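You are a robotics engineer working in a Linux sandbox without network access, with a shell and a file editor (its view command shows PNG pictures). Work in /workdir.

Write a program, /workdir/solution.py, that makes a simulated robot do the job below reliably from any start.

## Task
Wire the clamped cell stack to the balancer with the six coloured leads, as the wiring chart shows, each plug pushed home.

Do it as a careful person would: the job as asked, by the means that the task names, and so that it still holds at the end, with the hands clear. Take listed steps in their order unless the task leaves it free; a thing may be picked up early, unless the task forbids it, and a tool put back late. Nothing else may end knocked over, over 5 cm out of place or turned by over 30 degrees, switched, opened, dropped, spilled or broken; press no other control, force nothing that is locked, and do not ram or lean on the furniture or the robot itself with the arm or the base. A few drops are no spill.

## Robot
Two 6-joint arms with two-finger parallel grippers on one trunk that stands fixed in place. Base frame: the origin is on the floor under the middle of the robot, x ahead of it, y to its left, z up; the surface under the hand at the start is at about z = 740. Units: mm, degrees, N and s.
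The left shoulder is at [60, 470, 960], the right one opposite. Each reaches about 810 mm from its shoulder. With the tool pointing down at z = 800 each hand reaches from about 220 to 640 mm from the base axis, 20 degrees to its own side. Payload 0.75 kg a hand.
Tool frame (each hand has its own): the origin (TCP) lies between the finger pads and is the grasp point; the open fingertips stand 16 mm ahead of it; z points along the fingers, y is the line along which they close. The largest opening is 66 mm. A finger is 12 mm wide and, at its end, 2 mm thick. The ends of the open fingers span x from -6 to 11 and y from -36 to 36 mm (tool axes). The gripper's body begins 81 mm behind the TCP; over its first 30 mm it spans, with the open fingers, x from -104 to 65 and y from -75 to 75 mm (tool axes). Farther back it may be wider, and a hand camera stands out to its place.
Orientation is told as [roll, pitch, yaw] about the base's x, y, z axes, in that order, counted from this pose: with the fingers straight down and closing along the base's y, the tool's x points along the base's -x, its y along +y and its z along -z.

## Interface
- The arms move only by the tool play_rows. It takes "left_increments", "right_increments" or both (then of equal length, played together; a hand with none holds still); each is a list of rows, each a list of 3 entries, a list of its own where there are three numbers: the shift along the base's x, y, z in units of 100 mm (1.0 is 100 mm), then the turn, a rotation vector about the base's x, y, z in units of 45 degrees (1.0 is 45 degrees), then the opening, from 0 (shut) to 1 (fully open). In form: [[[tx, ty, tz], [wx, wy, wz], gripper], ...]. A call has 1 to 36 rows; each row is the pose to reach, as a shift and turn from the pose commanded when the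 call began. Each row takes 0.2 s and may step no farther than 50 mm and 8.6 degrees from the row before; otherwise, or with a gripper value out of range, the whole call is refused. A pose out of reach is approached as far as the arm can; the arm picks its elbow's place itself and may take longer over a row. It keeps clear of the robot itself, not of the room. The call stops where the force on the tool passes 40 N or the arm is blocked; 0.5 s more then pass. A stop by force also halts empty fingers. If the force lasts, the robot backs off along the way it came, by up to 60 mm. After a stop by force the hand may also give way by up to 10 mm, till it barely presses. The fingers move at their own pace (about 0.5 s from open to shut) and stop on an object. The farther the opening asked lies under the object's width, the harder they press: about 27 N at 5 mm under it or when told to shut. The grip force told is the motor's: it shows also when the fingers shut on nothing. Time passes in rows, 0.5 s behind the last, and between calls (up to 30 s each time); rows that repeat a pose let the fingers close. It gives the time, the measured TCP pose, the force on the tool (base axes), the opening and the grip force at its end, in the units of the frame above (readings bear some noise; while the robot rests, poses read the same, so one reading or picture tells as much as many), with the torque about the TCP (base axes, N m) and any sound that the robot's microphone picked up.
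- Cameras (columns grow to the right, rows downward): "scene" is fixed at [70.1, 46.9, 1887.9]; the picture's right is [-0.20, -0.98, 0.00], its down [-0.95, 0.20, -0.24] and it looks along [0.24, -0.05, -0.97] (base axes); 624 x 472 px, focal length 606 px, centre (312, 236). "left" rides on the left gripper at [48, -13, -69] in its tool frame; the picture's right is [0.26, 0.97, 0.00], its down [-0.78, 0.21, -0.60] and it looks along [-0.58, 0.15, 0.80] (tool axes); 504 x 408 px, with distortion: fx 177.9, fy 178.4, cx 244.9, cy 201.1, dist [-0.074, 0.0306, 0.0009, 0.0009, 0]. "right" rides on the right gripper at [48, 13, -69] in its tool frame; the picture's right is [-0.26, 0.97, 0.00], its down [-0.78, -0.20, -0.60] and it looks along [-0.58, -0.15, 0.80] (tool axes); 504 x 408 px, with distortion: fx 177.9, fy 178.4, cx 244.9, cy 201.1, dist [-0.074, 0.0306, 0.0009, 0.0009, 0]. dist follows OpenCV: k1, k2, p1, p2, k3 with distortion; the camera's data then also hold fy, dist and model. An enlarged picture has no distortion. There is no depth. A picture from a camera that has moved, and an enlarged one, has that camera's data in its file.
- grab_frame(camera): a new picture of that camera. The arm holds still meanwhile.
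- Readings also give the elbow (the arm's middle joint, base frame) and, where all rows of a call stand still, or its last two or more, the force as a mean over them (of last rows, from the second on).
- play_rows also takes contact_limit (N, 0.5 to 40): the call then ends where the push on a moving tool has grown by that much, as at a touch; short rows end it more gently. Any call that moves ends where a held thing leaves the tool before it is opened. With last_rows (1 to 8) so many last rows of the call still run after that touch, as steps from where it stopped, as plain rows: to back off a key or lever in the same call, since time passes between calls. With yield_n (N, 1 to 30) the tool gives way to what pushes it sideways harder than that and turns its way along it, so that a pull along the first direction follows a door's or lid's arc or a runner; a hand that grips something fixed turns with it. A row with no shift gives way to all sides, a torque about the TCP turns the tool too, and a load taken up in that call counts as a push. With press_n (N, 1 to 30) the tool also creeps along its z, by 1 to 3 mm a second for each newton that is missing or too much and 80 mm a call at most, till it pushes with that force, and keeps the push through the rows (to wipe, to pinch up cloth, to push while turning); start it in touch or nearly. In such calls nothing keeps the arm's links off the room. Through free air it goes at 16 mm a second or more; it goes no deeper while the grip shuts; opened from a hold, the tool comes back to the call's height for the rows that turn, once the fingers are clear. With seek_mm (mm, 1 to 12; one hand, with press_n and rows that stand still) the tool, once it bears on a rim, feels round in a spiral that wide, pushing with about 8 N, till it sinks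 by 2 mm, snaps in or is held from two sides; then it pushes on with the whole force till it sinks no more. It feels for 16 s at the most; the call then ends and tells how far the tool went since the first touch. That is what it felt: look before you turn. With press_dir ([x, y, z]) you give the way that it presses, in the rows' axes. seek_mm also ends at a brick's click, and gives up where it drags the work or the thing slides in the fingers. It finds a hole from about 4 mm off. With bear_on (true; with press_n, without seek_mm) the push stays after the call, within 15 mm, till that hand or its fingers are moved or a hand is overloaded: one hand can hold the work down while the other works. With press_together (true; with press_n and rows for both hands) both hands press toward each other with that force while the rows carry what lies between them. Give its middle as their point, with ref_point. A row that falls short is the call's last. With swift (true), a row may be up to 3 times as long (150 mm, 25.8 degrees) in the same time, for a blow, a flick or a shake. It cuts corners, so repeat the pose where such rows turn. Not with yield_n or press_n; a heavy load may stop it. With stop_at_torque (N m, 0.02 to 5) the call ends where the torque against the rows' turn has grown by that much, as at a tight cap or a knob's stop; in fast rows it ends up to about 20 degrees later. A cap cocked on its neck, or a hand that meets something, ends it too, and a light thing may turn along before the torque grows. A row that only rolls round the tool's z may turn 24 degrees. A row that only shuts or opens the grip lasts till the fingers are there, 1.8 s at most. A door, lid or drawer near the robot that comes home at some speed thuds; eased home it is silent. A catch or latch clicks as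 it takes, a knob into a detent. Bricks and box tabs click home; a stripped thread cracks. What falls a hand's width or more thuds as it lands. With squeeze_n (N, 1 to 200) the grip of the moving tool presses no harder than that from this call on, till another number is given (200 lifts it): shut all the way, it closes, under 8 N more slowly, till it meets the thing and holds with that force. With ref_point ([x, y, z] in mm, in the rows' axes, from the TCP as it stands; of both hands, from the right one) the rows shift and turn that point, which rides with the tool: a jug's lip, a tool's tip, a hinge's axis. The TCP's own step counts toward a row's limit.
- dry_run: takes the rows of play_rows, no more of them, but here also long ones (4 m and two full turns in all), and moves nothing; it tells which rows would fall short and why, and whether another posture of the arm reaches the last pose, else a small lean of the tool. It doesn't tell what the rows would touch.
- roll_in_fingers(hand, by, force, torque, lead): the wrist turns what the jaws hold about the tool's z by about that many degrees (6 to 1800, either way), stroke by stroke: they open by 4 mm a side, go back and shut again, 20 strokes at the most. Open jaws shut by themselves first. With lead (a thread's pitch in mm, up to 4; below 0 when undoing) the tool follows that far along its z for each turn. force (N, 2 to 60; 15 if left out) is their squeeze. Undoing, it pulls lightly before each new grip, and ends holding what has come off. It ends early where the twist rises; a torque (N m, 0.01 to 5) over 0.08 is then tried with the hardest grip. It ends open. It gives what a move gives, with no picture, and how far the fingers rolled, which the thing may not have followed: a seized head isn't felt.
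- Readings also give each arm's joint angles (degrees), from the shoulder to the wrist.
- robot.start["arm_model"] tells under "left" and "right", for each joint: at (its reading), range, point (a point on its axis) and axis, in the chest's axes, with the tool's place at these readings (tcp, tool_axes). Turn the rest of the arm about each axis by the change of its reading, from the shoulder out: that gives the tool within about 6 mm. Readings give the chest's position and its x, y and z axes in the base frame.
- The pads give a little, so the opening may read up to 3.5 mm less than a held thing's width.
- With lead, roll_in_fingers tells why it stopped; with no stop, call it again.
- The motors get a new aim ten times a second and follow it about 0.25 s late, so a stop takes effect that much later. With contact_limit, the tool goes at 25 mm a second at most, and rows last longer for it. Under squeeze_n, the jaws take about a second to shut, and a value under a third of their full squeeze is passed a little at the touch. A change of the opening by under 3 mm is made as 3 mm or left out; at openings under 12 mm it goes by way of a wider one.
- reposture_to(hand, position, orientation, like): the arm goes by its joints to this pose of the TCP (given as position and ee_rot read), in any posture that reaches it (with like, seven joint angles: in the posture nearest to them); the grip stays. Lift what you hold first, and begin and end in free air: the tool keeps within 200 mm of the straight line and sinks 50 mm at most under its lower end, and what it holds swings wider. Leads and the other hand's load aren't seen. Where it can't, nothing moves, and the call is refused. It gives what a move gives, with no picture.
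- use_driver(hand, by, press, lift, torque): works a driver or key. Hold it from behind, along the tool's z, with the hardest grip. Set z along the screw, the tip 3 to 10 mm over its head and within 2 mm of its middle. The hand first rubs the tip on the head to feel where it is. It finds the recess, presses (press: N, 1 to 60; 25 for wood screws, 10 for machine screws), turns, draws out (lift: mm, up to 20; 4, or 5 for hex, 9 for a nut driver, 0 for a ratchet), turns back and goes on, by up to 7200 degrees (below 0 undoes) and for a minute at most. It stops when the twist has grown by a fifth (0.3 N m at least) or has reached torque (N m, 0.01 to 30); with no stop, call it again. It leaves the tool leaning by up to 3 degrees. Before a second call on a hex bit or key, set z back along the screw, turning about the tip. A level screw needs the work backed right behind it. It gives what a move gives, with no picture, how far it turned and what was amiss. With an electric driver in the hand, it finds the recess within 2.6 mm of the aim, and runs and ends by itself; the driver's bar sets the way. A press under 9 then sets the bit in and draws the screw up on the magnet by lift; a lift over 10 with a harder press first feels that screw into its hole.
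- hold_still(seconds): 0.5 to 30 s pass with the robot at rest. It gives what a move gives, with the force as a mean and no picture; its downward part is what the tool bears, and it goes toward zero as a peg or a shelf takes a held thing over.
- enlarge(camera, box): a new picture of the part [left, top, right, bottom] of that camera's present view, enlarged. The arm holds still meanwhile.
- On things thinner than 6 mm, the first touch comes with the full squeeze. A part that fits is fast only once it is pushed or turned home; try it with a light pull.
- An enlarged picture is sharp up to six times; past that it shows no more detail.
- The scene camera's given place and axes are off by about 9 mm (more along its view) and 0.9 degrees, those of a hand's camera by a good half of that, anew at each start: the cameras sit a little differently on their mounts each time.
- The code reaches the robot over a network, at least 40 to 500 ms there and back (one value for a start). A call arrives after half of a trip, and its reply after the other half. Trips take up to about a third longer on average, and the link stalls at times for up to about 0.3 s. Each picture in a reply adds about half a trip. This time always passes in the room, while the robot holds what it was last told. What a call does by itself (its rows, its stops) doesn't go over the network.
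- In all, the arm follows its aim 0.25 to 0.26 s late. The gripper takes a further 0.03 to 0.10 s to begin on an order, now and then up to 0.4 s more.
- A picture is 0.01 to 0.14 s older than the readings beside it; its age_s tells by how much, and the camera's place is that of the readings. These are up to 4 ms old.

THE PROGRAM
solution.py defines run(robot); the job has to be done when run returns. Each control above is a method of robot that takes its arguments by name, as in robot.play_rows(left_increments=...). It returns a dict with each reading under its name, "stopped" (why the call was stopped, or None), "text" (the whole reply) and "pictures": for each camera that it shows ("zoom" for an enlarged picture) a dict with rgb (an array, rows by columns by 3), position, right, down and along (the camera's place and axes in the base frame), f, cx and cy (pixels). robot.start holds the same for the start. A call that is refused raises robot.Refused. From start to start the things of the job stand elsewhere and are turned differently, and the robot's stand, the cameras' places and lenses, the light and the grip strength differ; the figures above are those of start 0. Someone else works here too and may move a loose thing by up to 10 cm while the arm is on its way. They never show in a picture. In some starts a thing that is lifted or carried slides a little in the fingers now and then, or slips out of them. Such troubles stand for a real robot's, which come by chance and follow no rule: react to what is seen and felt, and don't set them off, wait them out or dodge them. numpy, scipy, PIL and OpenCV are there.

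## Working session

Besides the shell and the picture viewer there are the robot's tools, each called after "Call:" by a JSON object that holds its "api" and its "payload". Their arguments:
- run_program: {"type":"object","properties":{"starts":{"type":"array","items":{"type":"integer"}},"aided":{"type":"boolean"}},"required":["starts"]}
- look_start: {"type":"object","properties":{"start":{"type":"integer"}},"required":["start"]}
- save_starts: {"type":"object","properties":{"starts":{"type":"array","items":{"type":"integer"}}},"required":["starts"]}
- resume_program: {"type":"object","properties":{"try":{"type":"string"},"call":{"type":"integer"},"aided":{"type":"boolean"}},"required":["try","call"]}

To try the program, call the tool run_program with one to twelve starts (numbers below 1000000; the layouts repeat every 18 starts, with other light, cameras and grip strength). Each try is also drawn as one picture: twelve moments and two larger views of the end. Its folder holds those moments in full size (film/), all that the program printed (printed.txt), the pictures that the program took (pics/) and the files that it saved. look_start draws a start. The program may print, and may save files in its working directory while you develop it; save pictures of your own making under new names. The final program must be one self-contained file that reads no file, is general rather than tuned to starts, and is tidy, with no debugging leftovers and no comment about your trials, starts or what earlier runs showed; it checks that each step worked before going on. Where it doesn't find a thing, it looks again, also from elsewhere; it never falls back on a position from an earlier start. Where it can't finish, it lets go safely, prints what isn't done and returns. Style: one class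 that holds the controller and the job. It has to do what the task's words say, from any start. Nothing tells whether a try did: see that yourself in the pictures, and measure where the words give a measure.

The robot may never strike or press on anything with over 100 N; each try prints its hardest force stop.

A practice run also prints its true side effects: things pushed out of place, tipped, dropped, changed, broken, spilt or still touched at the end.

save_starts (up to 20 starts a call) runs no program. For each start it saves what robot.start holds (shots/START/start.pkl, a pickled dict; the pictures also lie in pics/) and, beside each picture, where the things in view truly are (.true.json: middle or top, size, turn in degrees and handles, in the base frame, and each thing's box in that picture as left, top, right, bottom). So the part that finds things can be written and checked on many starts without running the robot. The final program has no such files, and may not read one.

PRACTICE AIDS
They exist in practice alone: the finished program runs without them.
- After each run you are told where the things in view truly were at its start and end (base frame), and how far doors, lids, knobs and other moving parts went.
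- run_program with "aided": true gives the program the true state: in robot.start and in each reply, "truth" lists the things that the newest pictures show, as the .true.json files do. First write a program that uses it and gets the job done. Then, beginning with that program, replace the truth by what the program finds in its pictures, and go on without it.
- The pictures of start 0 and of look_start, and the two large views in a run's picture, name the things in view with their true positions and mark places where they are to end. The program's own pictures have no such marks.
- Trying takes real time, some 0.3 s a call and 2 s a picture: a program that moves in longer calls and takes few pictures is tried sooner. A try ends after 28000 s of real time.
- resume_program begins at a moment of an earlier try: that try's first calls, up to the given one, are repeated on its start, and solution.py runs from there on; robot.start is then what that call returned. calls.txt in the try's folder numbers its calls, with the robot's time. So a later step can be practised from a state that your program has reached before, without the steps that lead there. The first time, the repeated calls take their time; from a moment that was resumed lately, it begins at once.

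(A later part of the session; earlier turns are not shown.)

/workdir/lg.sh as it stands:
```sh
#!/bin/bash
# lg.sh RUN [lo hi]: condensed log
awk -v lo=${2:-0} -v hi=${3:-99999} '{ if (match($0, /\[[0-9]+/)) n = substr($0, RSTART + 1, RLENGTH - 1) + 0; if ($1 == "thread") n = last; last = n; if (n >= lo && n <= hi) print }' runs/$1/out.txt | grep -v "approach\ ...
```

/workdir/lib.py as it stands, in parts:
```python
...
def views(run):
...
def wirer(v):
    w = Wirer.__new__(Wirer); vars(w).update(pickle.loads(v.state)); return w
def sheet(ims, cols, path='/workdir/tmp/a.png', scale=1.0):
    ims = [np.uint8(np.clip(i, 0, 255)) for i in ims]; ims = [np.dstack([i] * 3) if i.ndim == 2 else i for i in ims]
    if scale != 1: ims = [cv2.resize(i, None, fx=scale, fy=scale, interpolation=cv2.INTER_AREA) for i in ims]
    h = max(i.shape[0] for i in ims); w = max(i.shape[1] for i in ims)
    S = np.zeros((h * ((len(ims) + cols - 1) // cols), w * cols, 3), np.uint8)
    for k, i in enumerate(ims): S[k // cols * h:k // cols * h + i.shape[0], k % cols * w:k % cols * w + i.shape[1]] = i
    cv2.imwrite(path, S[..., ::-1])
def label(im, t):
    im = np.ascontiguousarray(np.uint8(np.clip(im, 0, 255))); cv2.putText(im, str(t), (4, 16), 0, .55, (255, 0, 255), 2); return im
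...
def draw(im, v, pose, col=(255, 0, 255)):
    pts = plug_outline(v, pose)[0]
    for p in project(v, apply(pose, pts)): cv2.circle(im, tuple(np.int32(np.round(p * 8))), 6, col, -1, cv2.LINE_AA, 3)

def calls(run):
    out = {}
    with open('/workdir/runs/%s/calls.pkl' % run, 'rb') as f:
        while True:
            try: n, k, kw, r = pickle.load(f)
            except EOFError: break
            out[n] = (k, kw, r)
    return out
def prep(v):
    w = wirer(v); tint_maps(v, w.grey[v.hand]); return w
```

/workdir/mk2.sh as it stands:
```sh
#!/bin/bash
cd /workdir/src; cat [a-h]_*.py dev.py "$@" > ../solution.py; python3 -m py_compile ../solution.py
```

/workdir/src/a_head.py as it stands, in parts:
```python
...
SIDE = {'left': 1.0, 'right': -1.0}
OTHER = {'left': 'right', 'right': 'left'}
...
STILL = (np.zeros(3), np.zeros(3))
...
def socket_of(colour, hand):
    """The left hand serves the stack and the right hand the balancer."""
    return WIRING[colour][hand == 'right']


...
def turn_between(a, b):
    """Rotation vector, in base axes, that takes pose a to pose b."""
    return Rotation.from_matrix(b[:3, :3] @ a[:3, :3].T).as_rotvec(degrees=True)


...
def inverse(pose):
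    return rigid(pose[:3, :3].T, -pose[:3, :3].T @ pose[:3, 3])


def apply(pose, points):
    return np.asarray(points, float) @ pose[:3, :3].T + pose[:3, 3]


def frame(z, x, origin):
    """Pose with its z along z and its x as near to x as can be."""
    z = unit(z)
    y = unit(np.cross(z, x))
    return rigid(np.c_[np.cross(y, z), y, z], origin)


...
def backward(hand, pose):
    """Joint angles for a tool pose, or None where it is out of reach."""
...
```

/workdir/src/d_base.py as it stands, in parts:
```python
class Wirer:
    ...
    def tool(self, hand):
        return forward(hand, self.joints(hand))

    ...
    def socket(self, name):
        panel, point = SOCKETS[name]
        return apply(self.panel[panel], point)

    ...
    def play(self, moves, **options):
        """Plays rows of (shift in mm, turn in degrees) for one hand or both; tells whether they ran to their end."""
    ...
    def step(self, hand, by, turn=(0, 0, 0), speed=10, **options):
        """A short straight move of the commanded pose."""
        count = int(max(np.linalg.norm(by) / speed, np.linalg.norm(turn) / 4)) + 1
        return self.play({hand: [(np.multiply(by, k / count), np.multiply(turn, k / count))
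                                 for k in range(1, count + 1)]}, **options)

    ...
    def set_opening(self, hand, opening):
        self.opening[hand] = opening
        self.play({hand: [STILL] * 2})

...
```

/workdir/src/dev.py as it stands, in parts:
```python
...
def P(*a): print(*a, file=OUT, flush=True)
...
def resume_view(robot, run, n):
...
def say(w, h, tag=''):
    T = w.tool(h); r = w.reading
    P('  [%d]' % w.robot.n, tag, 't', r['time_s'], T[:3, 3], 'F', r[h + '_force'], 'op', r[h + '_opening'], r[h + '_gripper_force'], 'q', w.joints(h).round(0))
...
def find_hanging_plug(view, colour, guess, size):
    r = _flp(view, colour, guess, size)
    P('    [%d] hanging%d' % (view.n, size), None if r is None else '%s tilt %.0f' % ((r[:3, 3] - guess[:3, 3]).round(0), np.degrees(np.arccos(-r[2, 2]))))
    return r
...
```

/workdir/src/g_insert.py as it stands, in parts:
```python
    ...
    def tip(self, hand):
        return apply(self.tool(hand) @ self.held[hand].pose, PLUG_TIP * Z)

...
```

View /workdir/tmp/a.png

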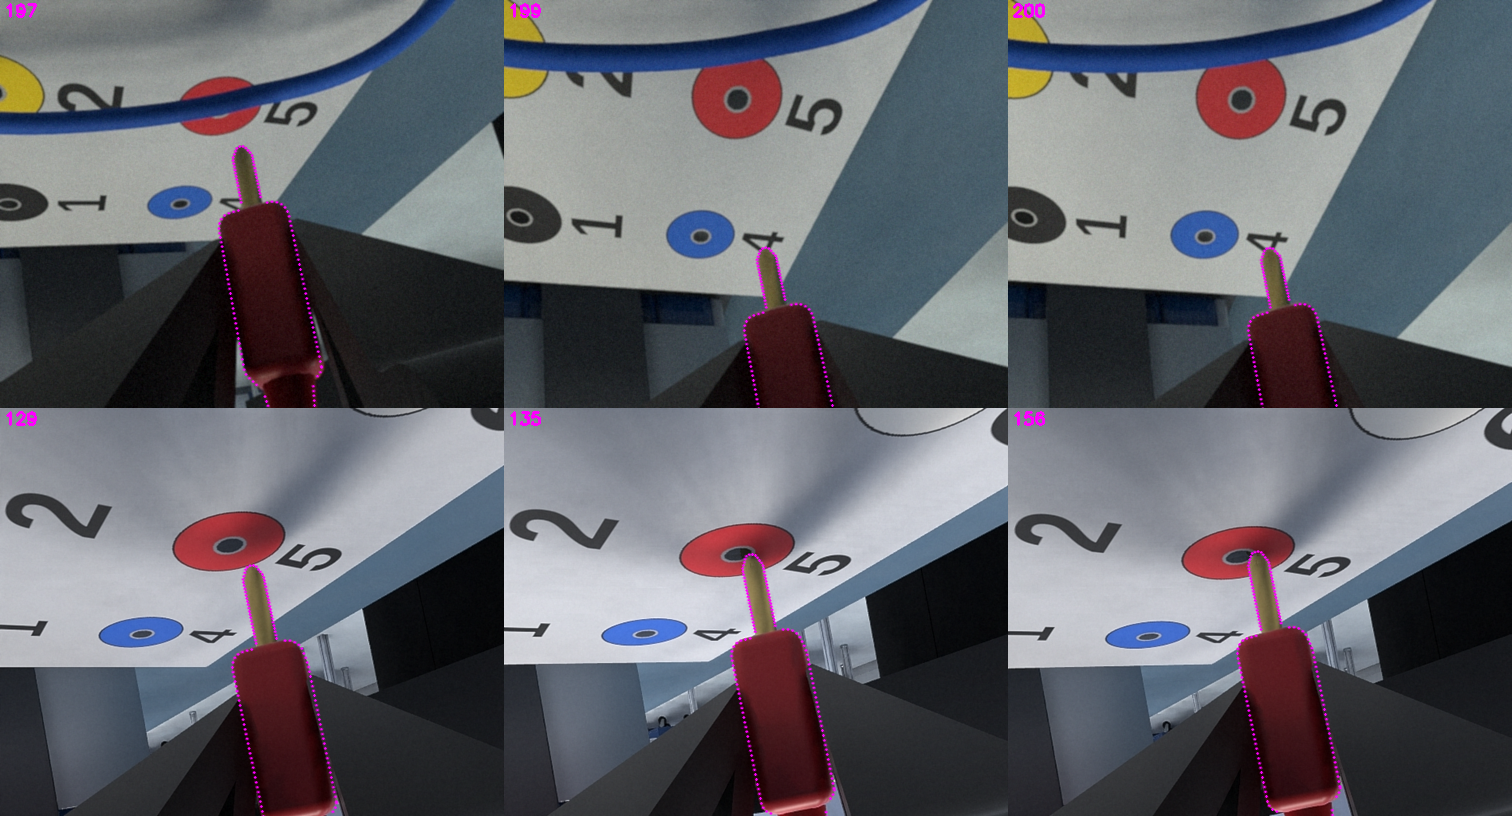

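```bash
cd /workdir && cat > m23.py <<'E'
from lib import *
for run in sys.argv[1:]:
    V=views(run); C=calls(run); out=[]
    for n,(k,kw,r) in C.items():
        if k=='play_rows' and kw.get('press_n')==5:
            v=[v for v in V if v.n<n][-1]; v2=[v for v in V if v.n>n]
            if not v2: continue
            w=wirer(v); h=v.hand; L=w.held[h]; s=socket_of(L.colour,h); res=[]
            for m in (n-2,n-1,n,n+1):
                w.reading=C[m][2]
                if h+'_position' not in w.reading: res.append(None); continue
                res.append((w.tip(h)-w.socket(s)))
            out.append('%s %s' % (h[0], ' '.join('%5.1f'%p[2] if p is not None else '  -  ' for p in res)))
    print(run,' | '.join(out))
E
python3 m23.py 029_start2 029_start6 029_start9 029_start3
```

```text
029_start2 r   0.8  -1.3  -1.9  -1.9 | r   0.5  -1.7  -1.8  -1.8 | r   0.8  -1.3  -1.9  -1.9 | r  -1.8  -1.8 -11.4 -12.2 | r   0.1  -2.0  -1.8  -1.8 | l  -0.3  -1.5 -10.2 -10.9 | l  -0.0  -1.6 -10.2 -11.8 | l  -0.3  -2.2  -9.9 -11.1 | l  -0.5  -1.3 -10.2 -11.0 | l  -0.1  -0.1 -10.5 -11.5 | r   2.0  -1.6  -1.6  -1.6 | r  -1.8  -1.8  -1.8  -1.8 | r  -1.5  -1.6 -11.8 -11.9 | r   2.0  -1.8 -11.5 -11.8 | r  -1.4  -1.4  -1.5  -1.5 | l  -2.4  -2.6 -11.1 -12.1 | l  -0.4  -3.5 -11.6 -12.3 | l   0.1  -0.9 -10.0 -11.2
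029_start6 r  -0.5  -2.1 -11.0 -11.2 | r   2.5  -1.4 -11.5 -12.5 | r   3.1  -0.2  -0.8  -0.8 | r   2.5   0.2 -11.5 -11.9 | r   1.3  -1.0 -11.0 -11.7 | l   0.1  -0.2  -9.7 -10.4 | l  -0.9  -0.8 -10.2 -10.7 | l  -0.8  -2.6 -10.7 -11.8 | l   1.6  -1.2  -9.6  -9.8 | l   2.3   1.4  -9.8 -10.3 | r   2.0  -0.6 -11.0 -12.0 | r   1.2   0.6  -9.9  -9.8 | r   2.3  -0.7 -11.6 -12.4 | r   1.4  -0.3 -11.5 -12.2 | r   0.7  -0.6 -10.7 -11.8 | l  -0.8  -0.9 -11.1 -12.0 | l  -2.7  -3.3 -11.0 -11.2
029_start9 r  -0.8  -0.8  -0.8  -0.8 | r  -0.6  -0.7 -11.4 -11.9 | r  -0.6  -0.7 -11.4 -12.4 | r   1.4  -0.4  -0.7  -0.7 | r   0.8  -1.0 -11.0 -11.5 | l  -0.9  -2.5 -10.0 -10.4 | l  -0.7  -0.9 -10.1 -10.5 | l   2.0  -1.6  -9.9 -10.3 | l   2.4  -0.5 -10.0 -10.5 | l   2.1  -0.2 -10.4 -11.1 | r   1.9   0.0 -11.4 -12.3 | l  -0.4  -2.3 -11.4 -11.6
029_start3 r   1.3  -0.8 -10.0 -10.2 | r   2.0  -1.1 -11.7 -12.0 | r  -0.0  -1.4 -11.6 -11.8 | r   1.3  -1.9 -10.5 -10.7 | r   1.7  -1.3 -11.3 -11.5 | l   2.7  -0.6  -9.7  -9.9 | l   1.1   0.4  -9.8 -10.2 | l   1.0   0.1  -9.4  -9.6 | l   3.1   0.3  -9.4  -9.8 | l   0.7  -1.9  -9.3  -9.4 | r  -0.5  -1.4 -11.1 -11.4 | r  -0.9  -2.1 -10.5 -10.7 | r   1.9  -0.8 -10.0 -10.1 | r   0.5  -2.6 -10.5 -10.9 | r   0.7  -2.8 -11.6 -12.4 | l  -0.4  -2.8 -10.7 -11.1 | l  -0.8  -1.7 -10.1 -10.6 | l   3.2   1.8  -9.6  -9.8 | l   1.9   0.8  -9.7 -10.2
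```

```bash
cd /workdir && ls runs/029_start0 runs/029_start0/film | head -50; for a in "027_start2 860 900" "027_start0 205 250" "027_start13 1235 1275"; do echo == $a; W=170 ./lg.sh $a; done
```

```text
runs/029_start0:
bench.txt
calls.pkl
calls.txt
film
film.png
out.txt
pics
printed.txt
solution.py
state_98.pkl
views.pkl

runs/029_start0/film:
00_0s.png
01_27s.png
02_68s.png
03_97s.png
04_124s.png
05_178s.png
06_227s.png
07_317s.png
08_395s.png
09_491s.png
10_681s.png
11_754s.png
== 027_start2 860 900
   thread B2 True az180 q[ 67.  42.  70. -50.  59.  91.] tip [  2.1   0.8 -11.3] tilt [-3.7 -0.4]
   [871] heard: snap
[870-872] press_home['left'] -> True z 120.3 F[ 4.9 -7.3  8. ]
   [875] STOP  7 (left hand): FORCE at 58 N 
   [877] STOP  2 (left hand): FORCE at 56 N 
   thread 3 True az-45 q[  11.   48.   76.   39.   86. -137.] tip [  0.    0.3 -13. ] tilt [1.6 0.6]
   [899] heard: snap
[898-900] press_home['right'] -> True z 42.8 F[4.8 2.  6.5]
[879-903] connect['right'] -> True 
== 027_start0 205 250
   [211] STOP  20 (left hand): FORCE at 40 N 
   thread B4 True az60 q[  42.   42.   73.   57.   66. -105.] tip [  1.7  -1.4 -10.6] tilt [ 0.5 -0.9]
   [227] heard: snap
[226-228] press_home['left'] -> True z 121.2 F[ 7.3 -9.6  6.3]
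   [231] STOP  6 (left hand): FORCE at 48 N 
   [233] STOP  3 (left hand): FORCE at 40 N 
[212-234] connect['left'] -> True 
   thread 5 True az-15 q[  32.   47.   74.   30.   91. -143.] tip [ -0.8  -0.6 -11.1] tilt [ 3.5 -0.2]
   [250] heard: snap
[249-251] press_home['right'] -> True z 43.8 F[7.3 4.  6.3]
[235-255] connect['right'] -> True 
== 027_start13 1235 1275
[1236-1236] check_hold['left'] -> False lean60.1 corner[-6.2  0.3 -0. ] yaw-0.0 roll0.6 op11.9
[1235-1236] sight_socket['left', 'T'] -> None fmt TypeError("unsupported operand type(s) for -: 'NoneType' and 'float'")
   thread T True az180 q[ 52.  48.  52. -27.  63.  62.] tip [  1.4  -0.1 -11.4] tilt [ 1.3 -0.5]
   [1249] heard: snap
[1244-1250] press_home['left'] -> True z 118.6 F[ 14.2 -15.6   8. ]
   [1253] STOP  3 (left hand): FORCE at 53 N 
   [1255] STOP  3 (left hand): FORCE at 40 N 
   [1258] heard: pop
   thread 6 True az-75 q[  14.   39.   95.   56.   65. -128.] tip [ -0.6  -0.2 -12. ] tilt [-0.9  1.7]
   [1273] heard: snap
[1272-1274] press_home['right'] -> True z 44.2 F[6.3 1.6 8.1]
[1257-1277] connect['right'] -> True 
```

```bash
cd /workdir && W=170 ./lg.sh 027_start3 150 220;  W=170 ./lg.sh 027_start6 80 130; for s in 0 2 3 6 9 13; do echo $s $(grep -c STOP runs/027_start$s/out.txt) $(grep "STOP" runs/027_start$s/out.txt | grep -o "\[[0-9]*\]" | tr -d '\n'); done
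```

```text
    [162] hanging110 [11.  6. -0.] tilt 30
    [164] hanging50 [-1.  1.  2.] tilt 31
[164-172] close_on['right'] -> False op 44.5 miss [  1.4   1.8 -47.8]
    [173] hanging50 [ 0.  2. -1.] tilt 32
[173-181] close_on['right'] -> False op 44.5 miss [ -1.3   2.5 -50.8]
    [182] hanging50 [-1.  2.  0.] tilt 32
[182-195] close_on['right'] -> False op 44.5 miss [  1.8   1.2 -48.2]
    [196] hanging50 [1. 1. 1.] tilt 32
[196-204] close_on['right'] -> False op 44.5 miss [  1.5   1.2 -50.5]
    [205] hanging50 [-1.  1.  1.] tilt 32
[205-213] close_on['right'] -> False op 44.5 miss [  0.7   1.3 -48.8]
    [214] hanging50 [0. 0. 0.] tilt 32
[155-230] catch['right'] -> True 
[83-84] hoist['right'] -> True 
    [92] hanging110 None
    [99] hanging110 [-4.  6.  8.] tilt 45
    [102] hanging50 [ 1.  1. -0.] tilt 45
[102-111] close_on['left'] -> False op 45.2 miss [  4.3   0.9 -53. ]
    [112] hanging50 [ 6. -2.  2.] tilt 45
[112-120] close_on['left'] -> False op 45.2 miss [  4.7   0.9 -53. ]
    [121] hanging50 [ 2. -1.  1.] tilt 45
[121-129] close_on['left'] -> False op 45.2 miss [  4.7   1.6 -52.9]
    [130] hanging50 [ 0. -2.  1.] tilt 46
[130-138] close_on['left'] -> False op 45.2 miss [  7.4   0.2 -51.2]
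[85-167] catch['left'] -> False 
0 19 [211][231][233][256][258][261][263][268][270][274][276][291][293][652][653][844][846][848][853]
2 11 [404][875][877][904][906][909][911][914][915][1007][1009]
3 4 [310][312][314][708]
6 1 [1024]
9 2 [609][769]
13 2 [1253][1255]
```

```bash
cd /workdir && python3 - <<'E'
from lib import *
ims=[]
for run,ns,h,rng in (('027_start3',(173,182),'right',range(165,182)),('027_start6',(102,112),'left',range(103,121))):
    C=calls(run)
    print(run,[(n,C[n][2].get(h+'_opening')) for n in rng if C[n][0]!='enlarge'])
    for v in views(run):
        if v.n in ns:
            w=prep(v); im=v.rgb.copy(); col=w.held[OTHER[h]].colour
            p=find_hanging_plug(v,col,frame(-Z,X,v.target),50); 
            if p is not None: draw(im,v,p)
            ims.append(label(im,v.n))
sheet(ims,4,scale=.8)
E
```

```text
027_start3 [(165, 44.8), (166, 44.8), (167, 44.8), (168, 44.8), (169, 44.8), (170, 16.6), (171, 44.5), (172, 44.5), (174, 44.5), (175, 44.5), (176, 44.5), (177, 44.5), (178, 44.5), (179, 16.6), (180, 44.5), (181, 44.5)]
027_start6 [(103, 45.0), (104, 45.0), (105, 45.0), (106, 45.0), (107, 45.0), (108, 45.0), (109, 16.0), (110, 45.2), (111, 45.2), (113, 45.2), (114, 45.2), (115, 45.2), (116, 45.2), (117, 45.2), (118, 16.0), (119, 45.2), (120, 45.2)]
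```

View /workdir/tmp/a.png

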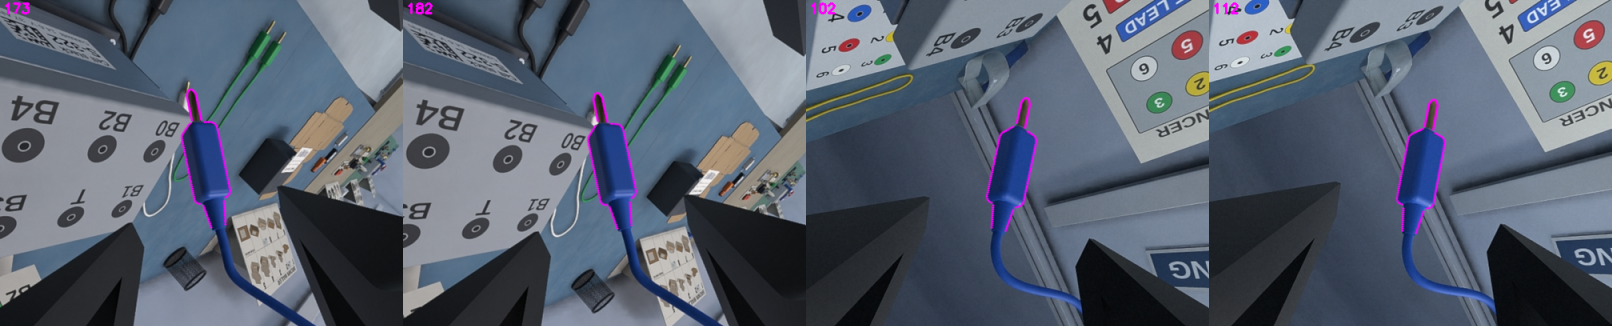

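```bash
cd /workdir && cat tmp/ed.py && cp -r src src_bak2 && cat > src/x8.py <<'E'
def near(w, tag, c):
    p = w.scene
    c = apply(inverse(frame(p['along'], p['right'], p['position'])), c)
    u = np.array([p['cx'], p['cy']]) + p['f'] * c[:2] / c[2]; h = np.array([104, 78.])
    v = w.robot.enlarge(camera='scene', box=[float(x) for x in np.r_[u - h, u + h]])['pictures']['zoom']['rgb']
    cv2.imwrite('ov_%03d_%s.png' % (w.robot.n, tag), v[..., ::-1])
    for h in SIDE: cv2.imwrite('%s_%03d_%s.png' % (h, w.robot.n, tag), w.robot.grab_frame(camera=h)['pictures'][h]['rgb'][..., ::-1])
def main(robot):
    w = resume_view(robot, '027_start0', 228); h = 'left'; c = w.panel['stack'][:3, 3] + (0, -30, 50)
    near(w, 'in', c)
    w.set_opening(h, 22); w.step(h, -25 * w.tool(h)[:3, 2]); say(w, h); near(w, 'back', c)
    for k in range(4):
        w.play({h: [STILL] * 25}, press_n=4, press_dir=[0, 0, 1]); say(w, h); P(w.reading['text'][:300]); near(w, 'up', c)
E
./mk2.sh x8.py
```

```text
def sub(path, old, new, count=1):
    path='/workdir/src/'+path; s=open(path).read(); assert old in s, (path, old); open(path,'w').write(s.replace(old,new,count))
def between(path, a, b, new):
    path='/workdir/src/'+path; s=open(path).read(); i=s.index(a); j=s.index(b,i) if b else len(s); open(path,'w').write(s[:i]+new+s[j:])
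```

Call:
{"api": "resume_program", "payload": {"try": "runs/027_start0", "call": 228, "aided": true}}

```text
start 0: the program ran to its end; ended at 363 s after 25 calls; force stops 1, the hardest at 40 N; side effects: wi red lead a is still touched; wi blue lead is still touched; picture: runs/030_start0/film.png
truly, at the start (base frame, mm): green lead middle [522.0, 424.0, 743.0]; green plug middle [378.0, 419.0, 746.0], turned -80.0 degrees; green plug middle [386.0, 376.0, 746.0], turned -80.0 degrees; white lead middle [504.0, 276.0, 745.0]; white plug middle [356.0, 283.0, 747.0], turned -84.0 degrees; white plug middle [369.0, 237.0, 746.0], turned -89.0 degrees; black lead middle [418.0, 254.0, 743.0]; black plug middle [278.0, 219.0, 746.0], turned -68.0 degrees; black plug middle [294.0, 179.0, 746.0], turned -71.0 degrees; blue lead middle [388.0, -277.0, 752.0]; blue plug middle [283.0, -229.0, 746.0], turned -79.0 degrees; blue plug middle [291.0, -273.0, 746.0], turned -80.0 degrees; red lead middle [560.0, -422.0, 743.0]; red plug middle [430.0, -359.0, 746.0], turned -107.0 degrees; red plug middle [417.0, -401.0, 746.0], turned -107.0 degrees; yellow lead middle [427.0, -349.0, 745.0]
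truly, at the end (base frame, mm): green lead middle [522.0, 424.0, 743.0]; green plug middle [378.0, 419.0, 746.0], turned -80.0 degrees; green plug middle [386.0, 376.0, 746.0], turned -80.0 degrees; white lead middle [504.0, 276.0, 745.0]; white plug middle [356.0, 283.0, 747.0], turned -84.0 degrees; white plug middle [369.0, 237.0, 746.0], turned -89.0 degrees; black lead middle [418.0, 254.0, 743.0]; black plug middle [278.0, 219.0, 746.0], turned -68.0 degrees; black plug middle [294.0, 179.0, 746.0], turned -71.0 degrees; blue lead middle [361.0, -3.0, 934.0]; blue plug middle [357.0, -120.0, 800.0], turned -132.0 degrees; blue plug middle [416.0, -15.0, 877.0], turned -103.0 degrees; red lead middle [371.0, -149.0, 1039.0]; red plug middle [304.0, -210.0, 1130.0], turned -34.0 degrees; red plug middle [357.0, -15.0, 876.0], turned -113.0 degrees; yellow lead middle [487.0, -355.0, 743.0]
```

```bash
cd /workdir; cut -c1-250 runs/030_start0/out.txt | grep -v "^left\|^right\|^time\|^$"; python3 - <<'E'
from lib import *
d='runs/030_start0/'
o=sorted(glob.glob(d+'ov_*'))[:4]; l=sorted(glob.glob(d+'left_*'))[:4]; r=sorted(glob.glob(d+'right_*'))[:4]
sheet([label(cv2.resize(cv2.imread(f)[...,::-1],(480,380)),f.split('/')[-1]) for f in o+l+r],4)
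E
```

```text
  [234]  t 338.6 [369.45  11.45 881.35] F [8.3, -8.9, -3.9] op 22.0 0.4 q [  40.   40.   78.   58.   65. -109.]
  [238]  t 344.5 [367.23  12.77 954.21] F [-1.0, -0.9, -5.0] op 22.0 0.2 q [  40.   35.   74.   54.   72. -100.]
  [242]  t 350.4 [373.71  14.97 992.48] F [-0.9, 0.5, -9.1] op 22.4 1.4 q [ 39.  33.  68.  52.  76. -93.]
  [246]  t 356.4 [374.48  15.88 993.57] F [1.9, -1.3, -9.7] op 22.4 0.9 q [ 39.  33.  68.  52.  76. -93.]
  [250]  t 362.3 [375.45  16.79 994.36] F [1.1, -1.0, -9.3] op 22.0 1.7 q [ 39.  33.  68.  51.  76. -93.]
```

View /workdir/tmp/a.png

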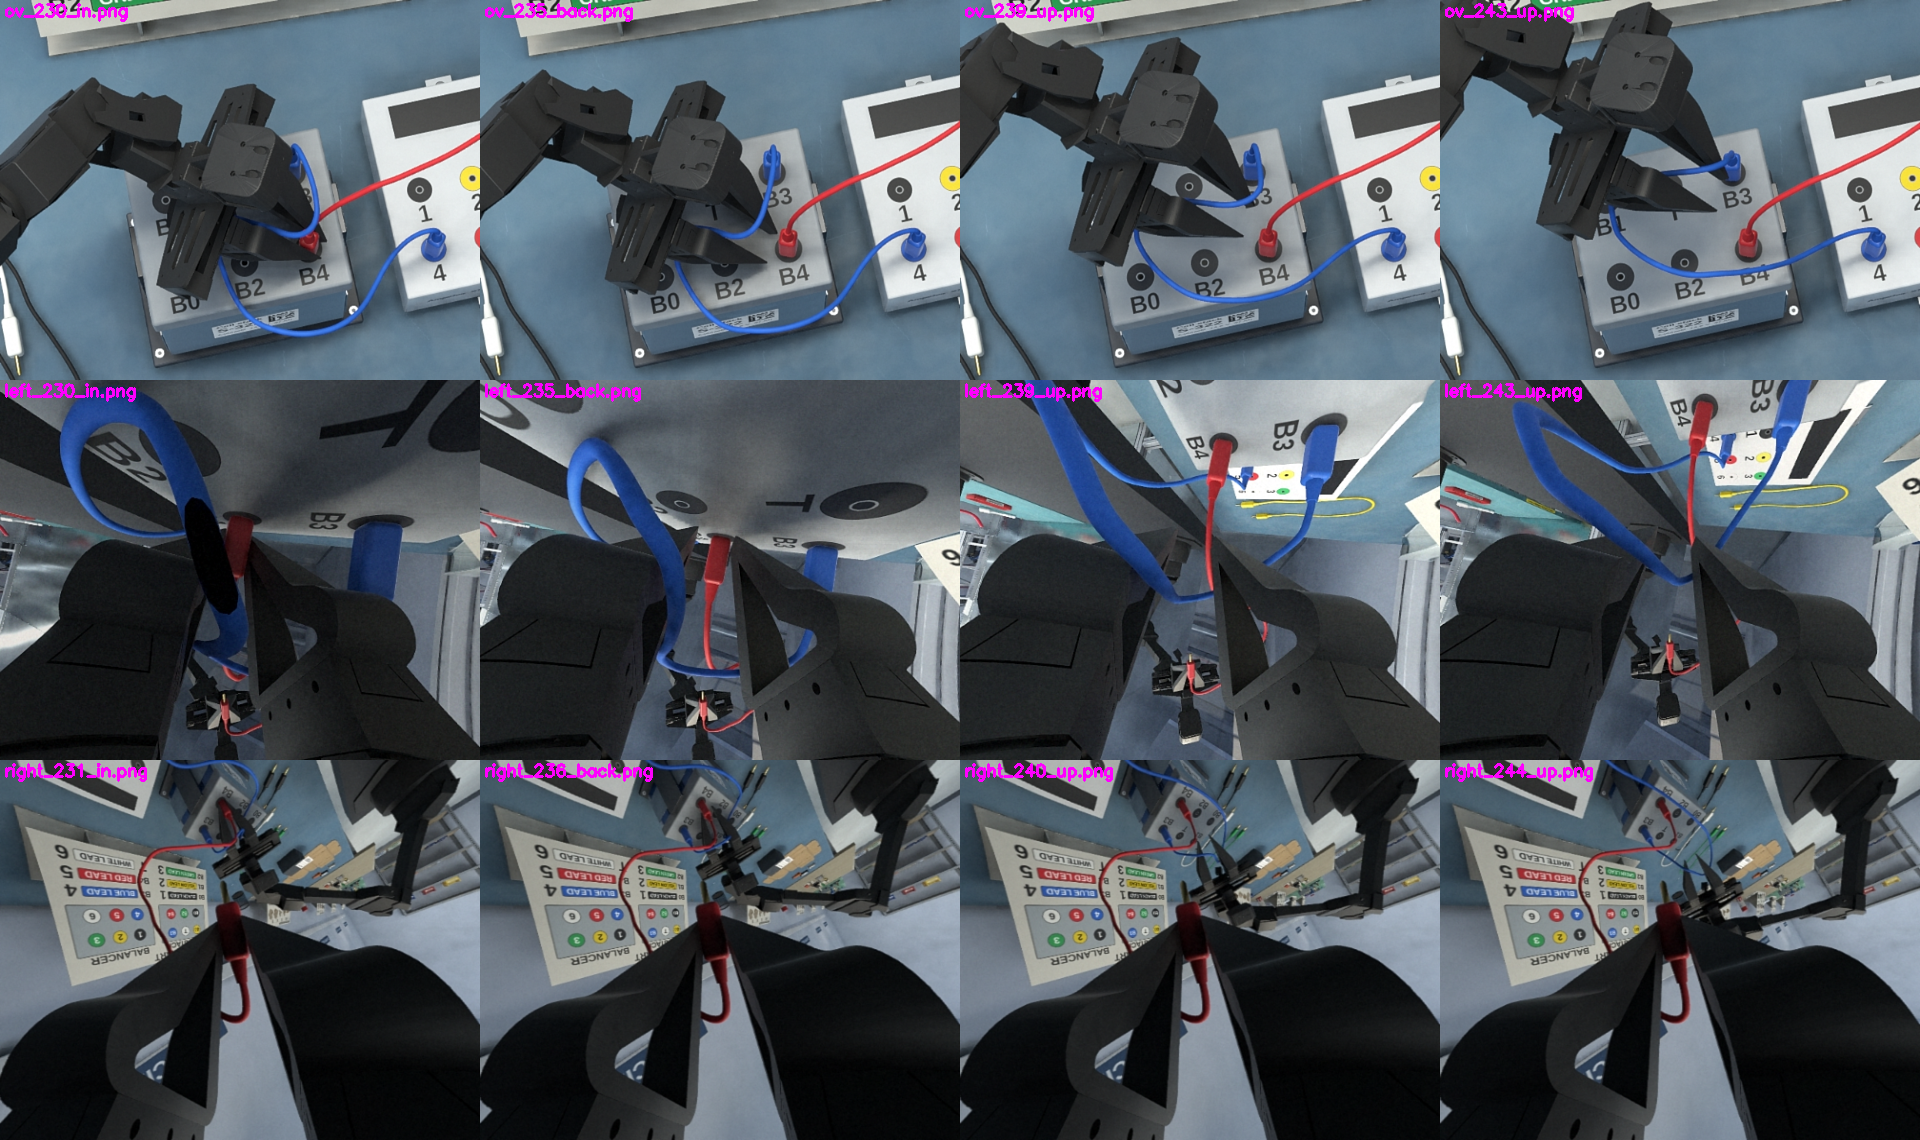

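```bash
cd /workdir && python3 - <<'E'
s=open('src/x8.py').read()
s=s[:s.index('def main')]+'''def main(robot):
    w = resume_view(robot, '027_start0', 228); h = 'left'; c = w.panel['stack'][:3, 3] + (0, -30, 50)
    w.set_opening(h, 22); w.step(h, -25 * w.tool(h)[:3, 2]); say(w, h)
    w.play({h: [STILL] * 25}, press_n=4, press_dir=[0, 0, 1]); say(w, h)
    T = w.tool(h); G = frame(-Z, T[:3, 0], T[:3, 3]); turn = turn_between(T, G); P(turn, backward(h, G))
    w.opening[h] = 40
    w.play({h: [(np.zeros(3), turn * k / 20) for k in range(1, 21)]}, press_n=2, press_dir=[0, 0, 1]); say(w, h); near(w, 'down', c)
    for k in range(3):
        w.play({h: [STILL] * 25}, press_n=4, press_dir=[0, 0, 1]); say(w, h); near(w, 'up', c)
'''
open('src/x8.py','w').write(s)
E
./mk2.sh x8.py
```

```text
(no output)
```

Call:
{"api": "resume_program", "payload": {"try": "runs/027_start0", "call": 228}}

```text
start 0: the program ran to its end; ended at 353 s after 20 calls; force stops 0; side effects: wi red lead a is still touched; picture: runs/031_start0/film.png
truly, at the start (base frame, mm): green lead middle [522.0, 424.0, 743.0]; green plug middle [378.0, 419.0, 746.0], turned -80.0 degrees; green plug middle [386.0, 376.0, 746.0], turned -80.0 degrees; white lead middle [504.0, 276.0, 745.0]; white plug middle [356.0, 283.0, 747.0], turned -84.0 degrees; white plug middle [369.0, 237.0, 746.0], turned -89.0 degrees; black lead middle [418.0, 254.0, 743.0]; black plug middle [278.0, 219.0, 746.0], turned -68.0 degrees; black plug middle [294.0, 179.0, 746.0], turned -71.0 degrees; blue lead middle [388.0, -277.0, 752.0]; blue plug middle [283.0, -229.0, 746.0], turned -79.0 degrees; blue plug middle [291.0, -273.0, 746.0], turned -80.0 degrees; red lead middle [560.0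, -422.0, 743.0]; red plug middle [430.0, -359.0, 746.0], turned -107.0 degrees; red plug middle [417.0, -401.0, 746.0], turned -107.0 degrees; yellow lead middle [427.0, -349.0, 745.0]
truly, at the end (base frame, mm): green lead middle [522.0, 424.0, 743.0]; green plug middle [378.0, 419.0, 746.0], turned -80.0 degrees; green plug middle [386.0, 376.0, 746.0], turned -80.0 degrees; white lead middle [504.0, 276.0, 745.0]; white plug middle [356.0, 283.0, 747.0], turned -84.0 degrees; black lead middle [418.0, 254.0, 743.0]; black plug middle [278.0, 219.0, 746.0], turned -68.0 degrees; black plug middle [294.0, 179.0, 746.0], turned -71.0 degrees; blue lead middle [338.0, 4.0, 896.0]; blue plug middle [357.0, -120.0, 800.0], turned -132.0 degrees; blue plug middle [417.0, -15.0, 877.0], turned -103.0 degrees; red lead middle [372.0, -149.0, 1039.0]; red plug middle [304.0, -210.0, 1131.0], turned -35.0 degrees; red plug middle [357.0, -15.0, 876.0], turned -112.0 degrees; yellow lead middle [487.0, -355.0, 743.0]; yellow plug middle [329.0, -338.0, 746.0], turned -81.0 degrees
```

```bash
cd /workdir; cut -c1-250 runs/031_start0/out.txt | grep -v "^left\|^right\|^time\|^$"; cat > m24.py <<'E'
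from lib import *
d='runs/%s/'%sys.argv[1]
o=sorted(glob.glob(d+'ov_*'))[:4]; l=sorted(glob.glob(d+sys.argv[2]+'_*'))[:4]
sheet([label(cv2.resize(cv2.imread(f)[...,::-1],(400,310)),f.split('/')[-1]) for f in o+l],len(o))
E
python3 m24.py 031_start0 left
```

```text
  [231]  t 338.2 [369.26  11.24 881.15] F [9.1, -7.7, -3.4] op 22.0 0.1 q [  40.   40.   78.   58.   65. -109.]
  [232]  t 343.8 [367.53  12.77 954.01] F [-0.4, 0.6, -5.1] op 22.0 0.1 q [  40.   35.   74.   54.   72. -100.]
[ 43.97 -26.5   -0.33] [ 56.08  44.04  42.18  -0.    93.78 -65.78]
  [233]  t 348.4 [ 369.42   14.06 1008.15] F [-5.0, 6.9, -0.5] op 40.0 0.0 q [ 56.  52.  17.   1. 112. -68.]
  [237]  t 349.7 [ 369.84   13.57 1007.85] F [2.5, -2.4, 0.4] op 40.0 0.0 q [ 56.  52.  16.   1. 112. -68.]
  [241]  t 351.0 [ 368.9    16.09 1013.03] F [-2.6, 5.2, 0.1] op 40.0 0.1 q [ 56.  52.  16.   1. 113. -68.]
  [245]  t 352.3 [ 369.04   16.09 1011.63] F [2.5, -2.6, -0.2] op 40.0 0.1 q [ 56.  53.  14.   0. 114. -68.]
```

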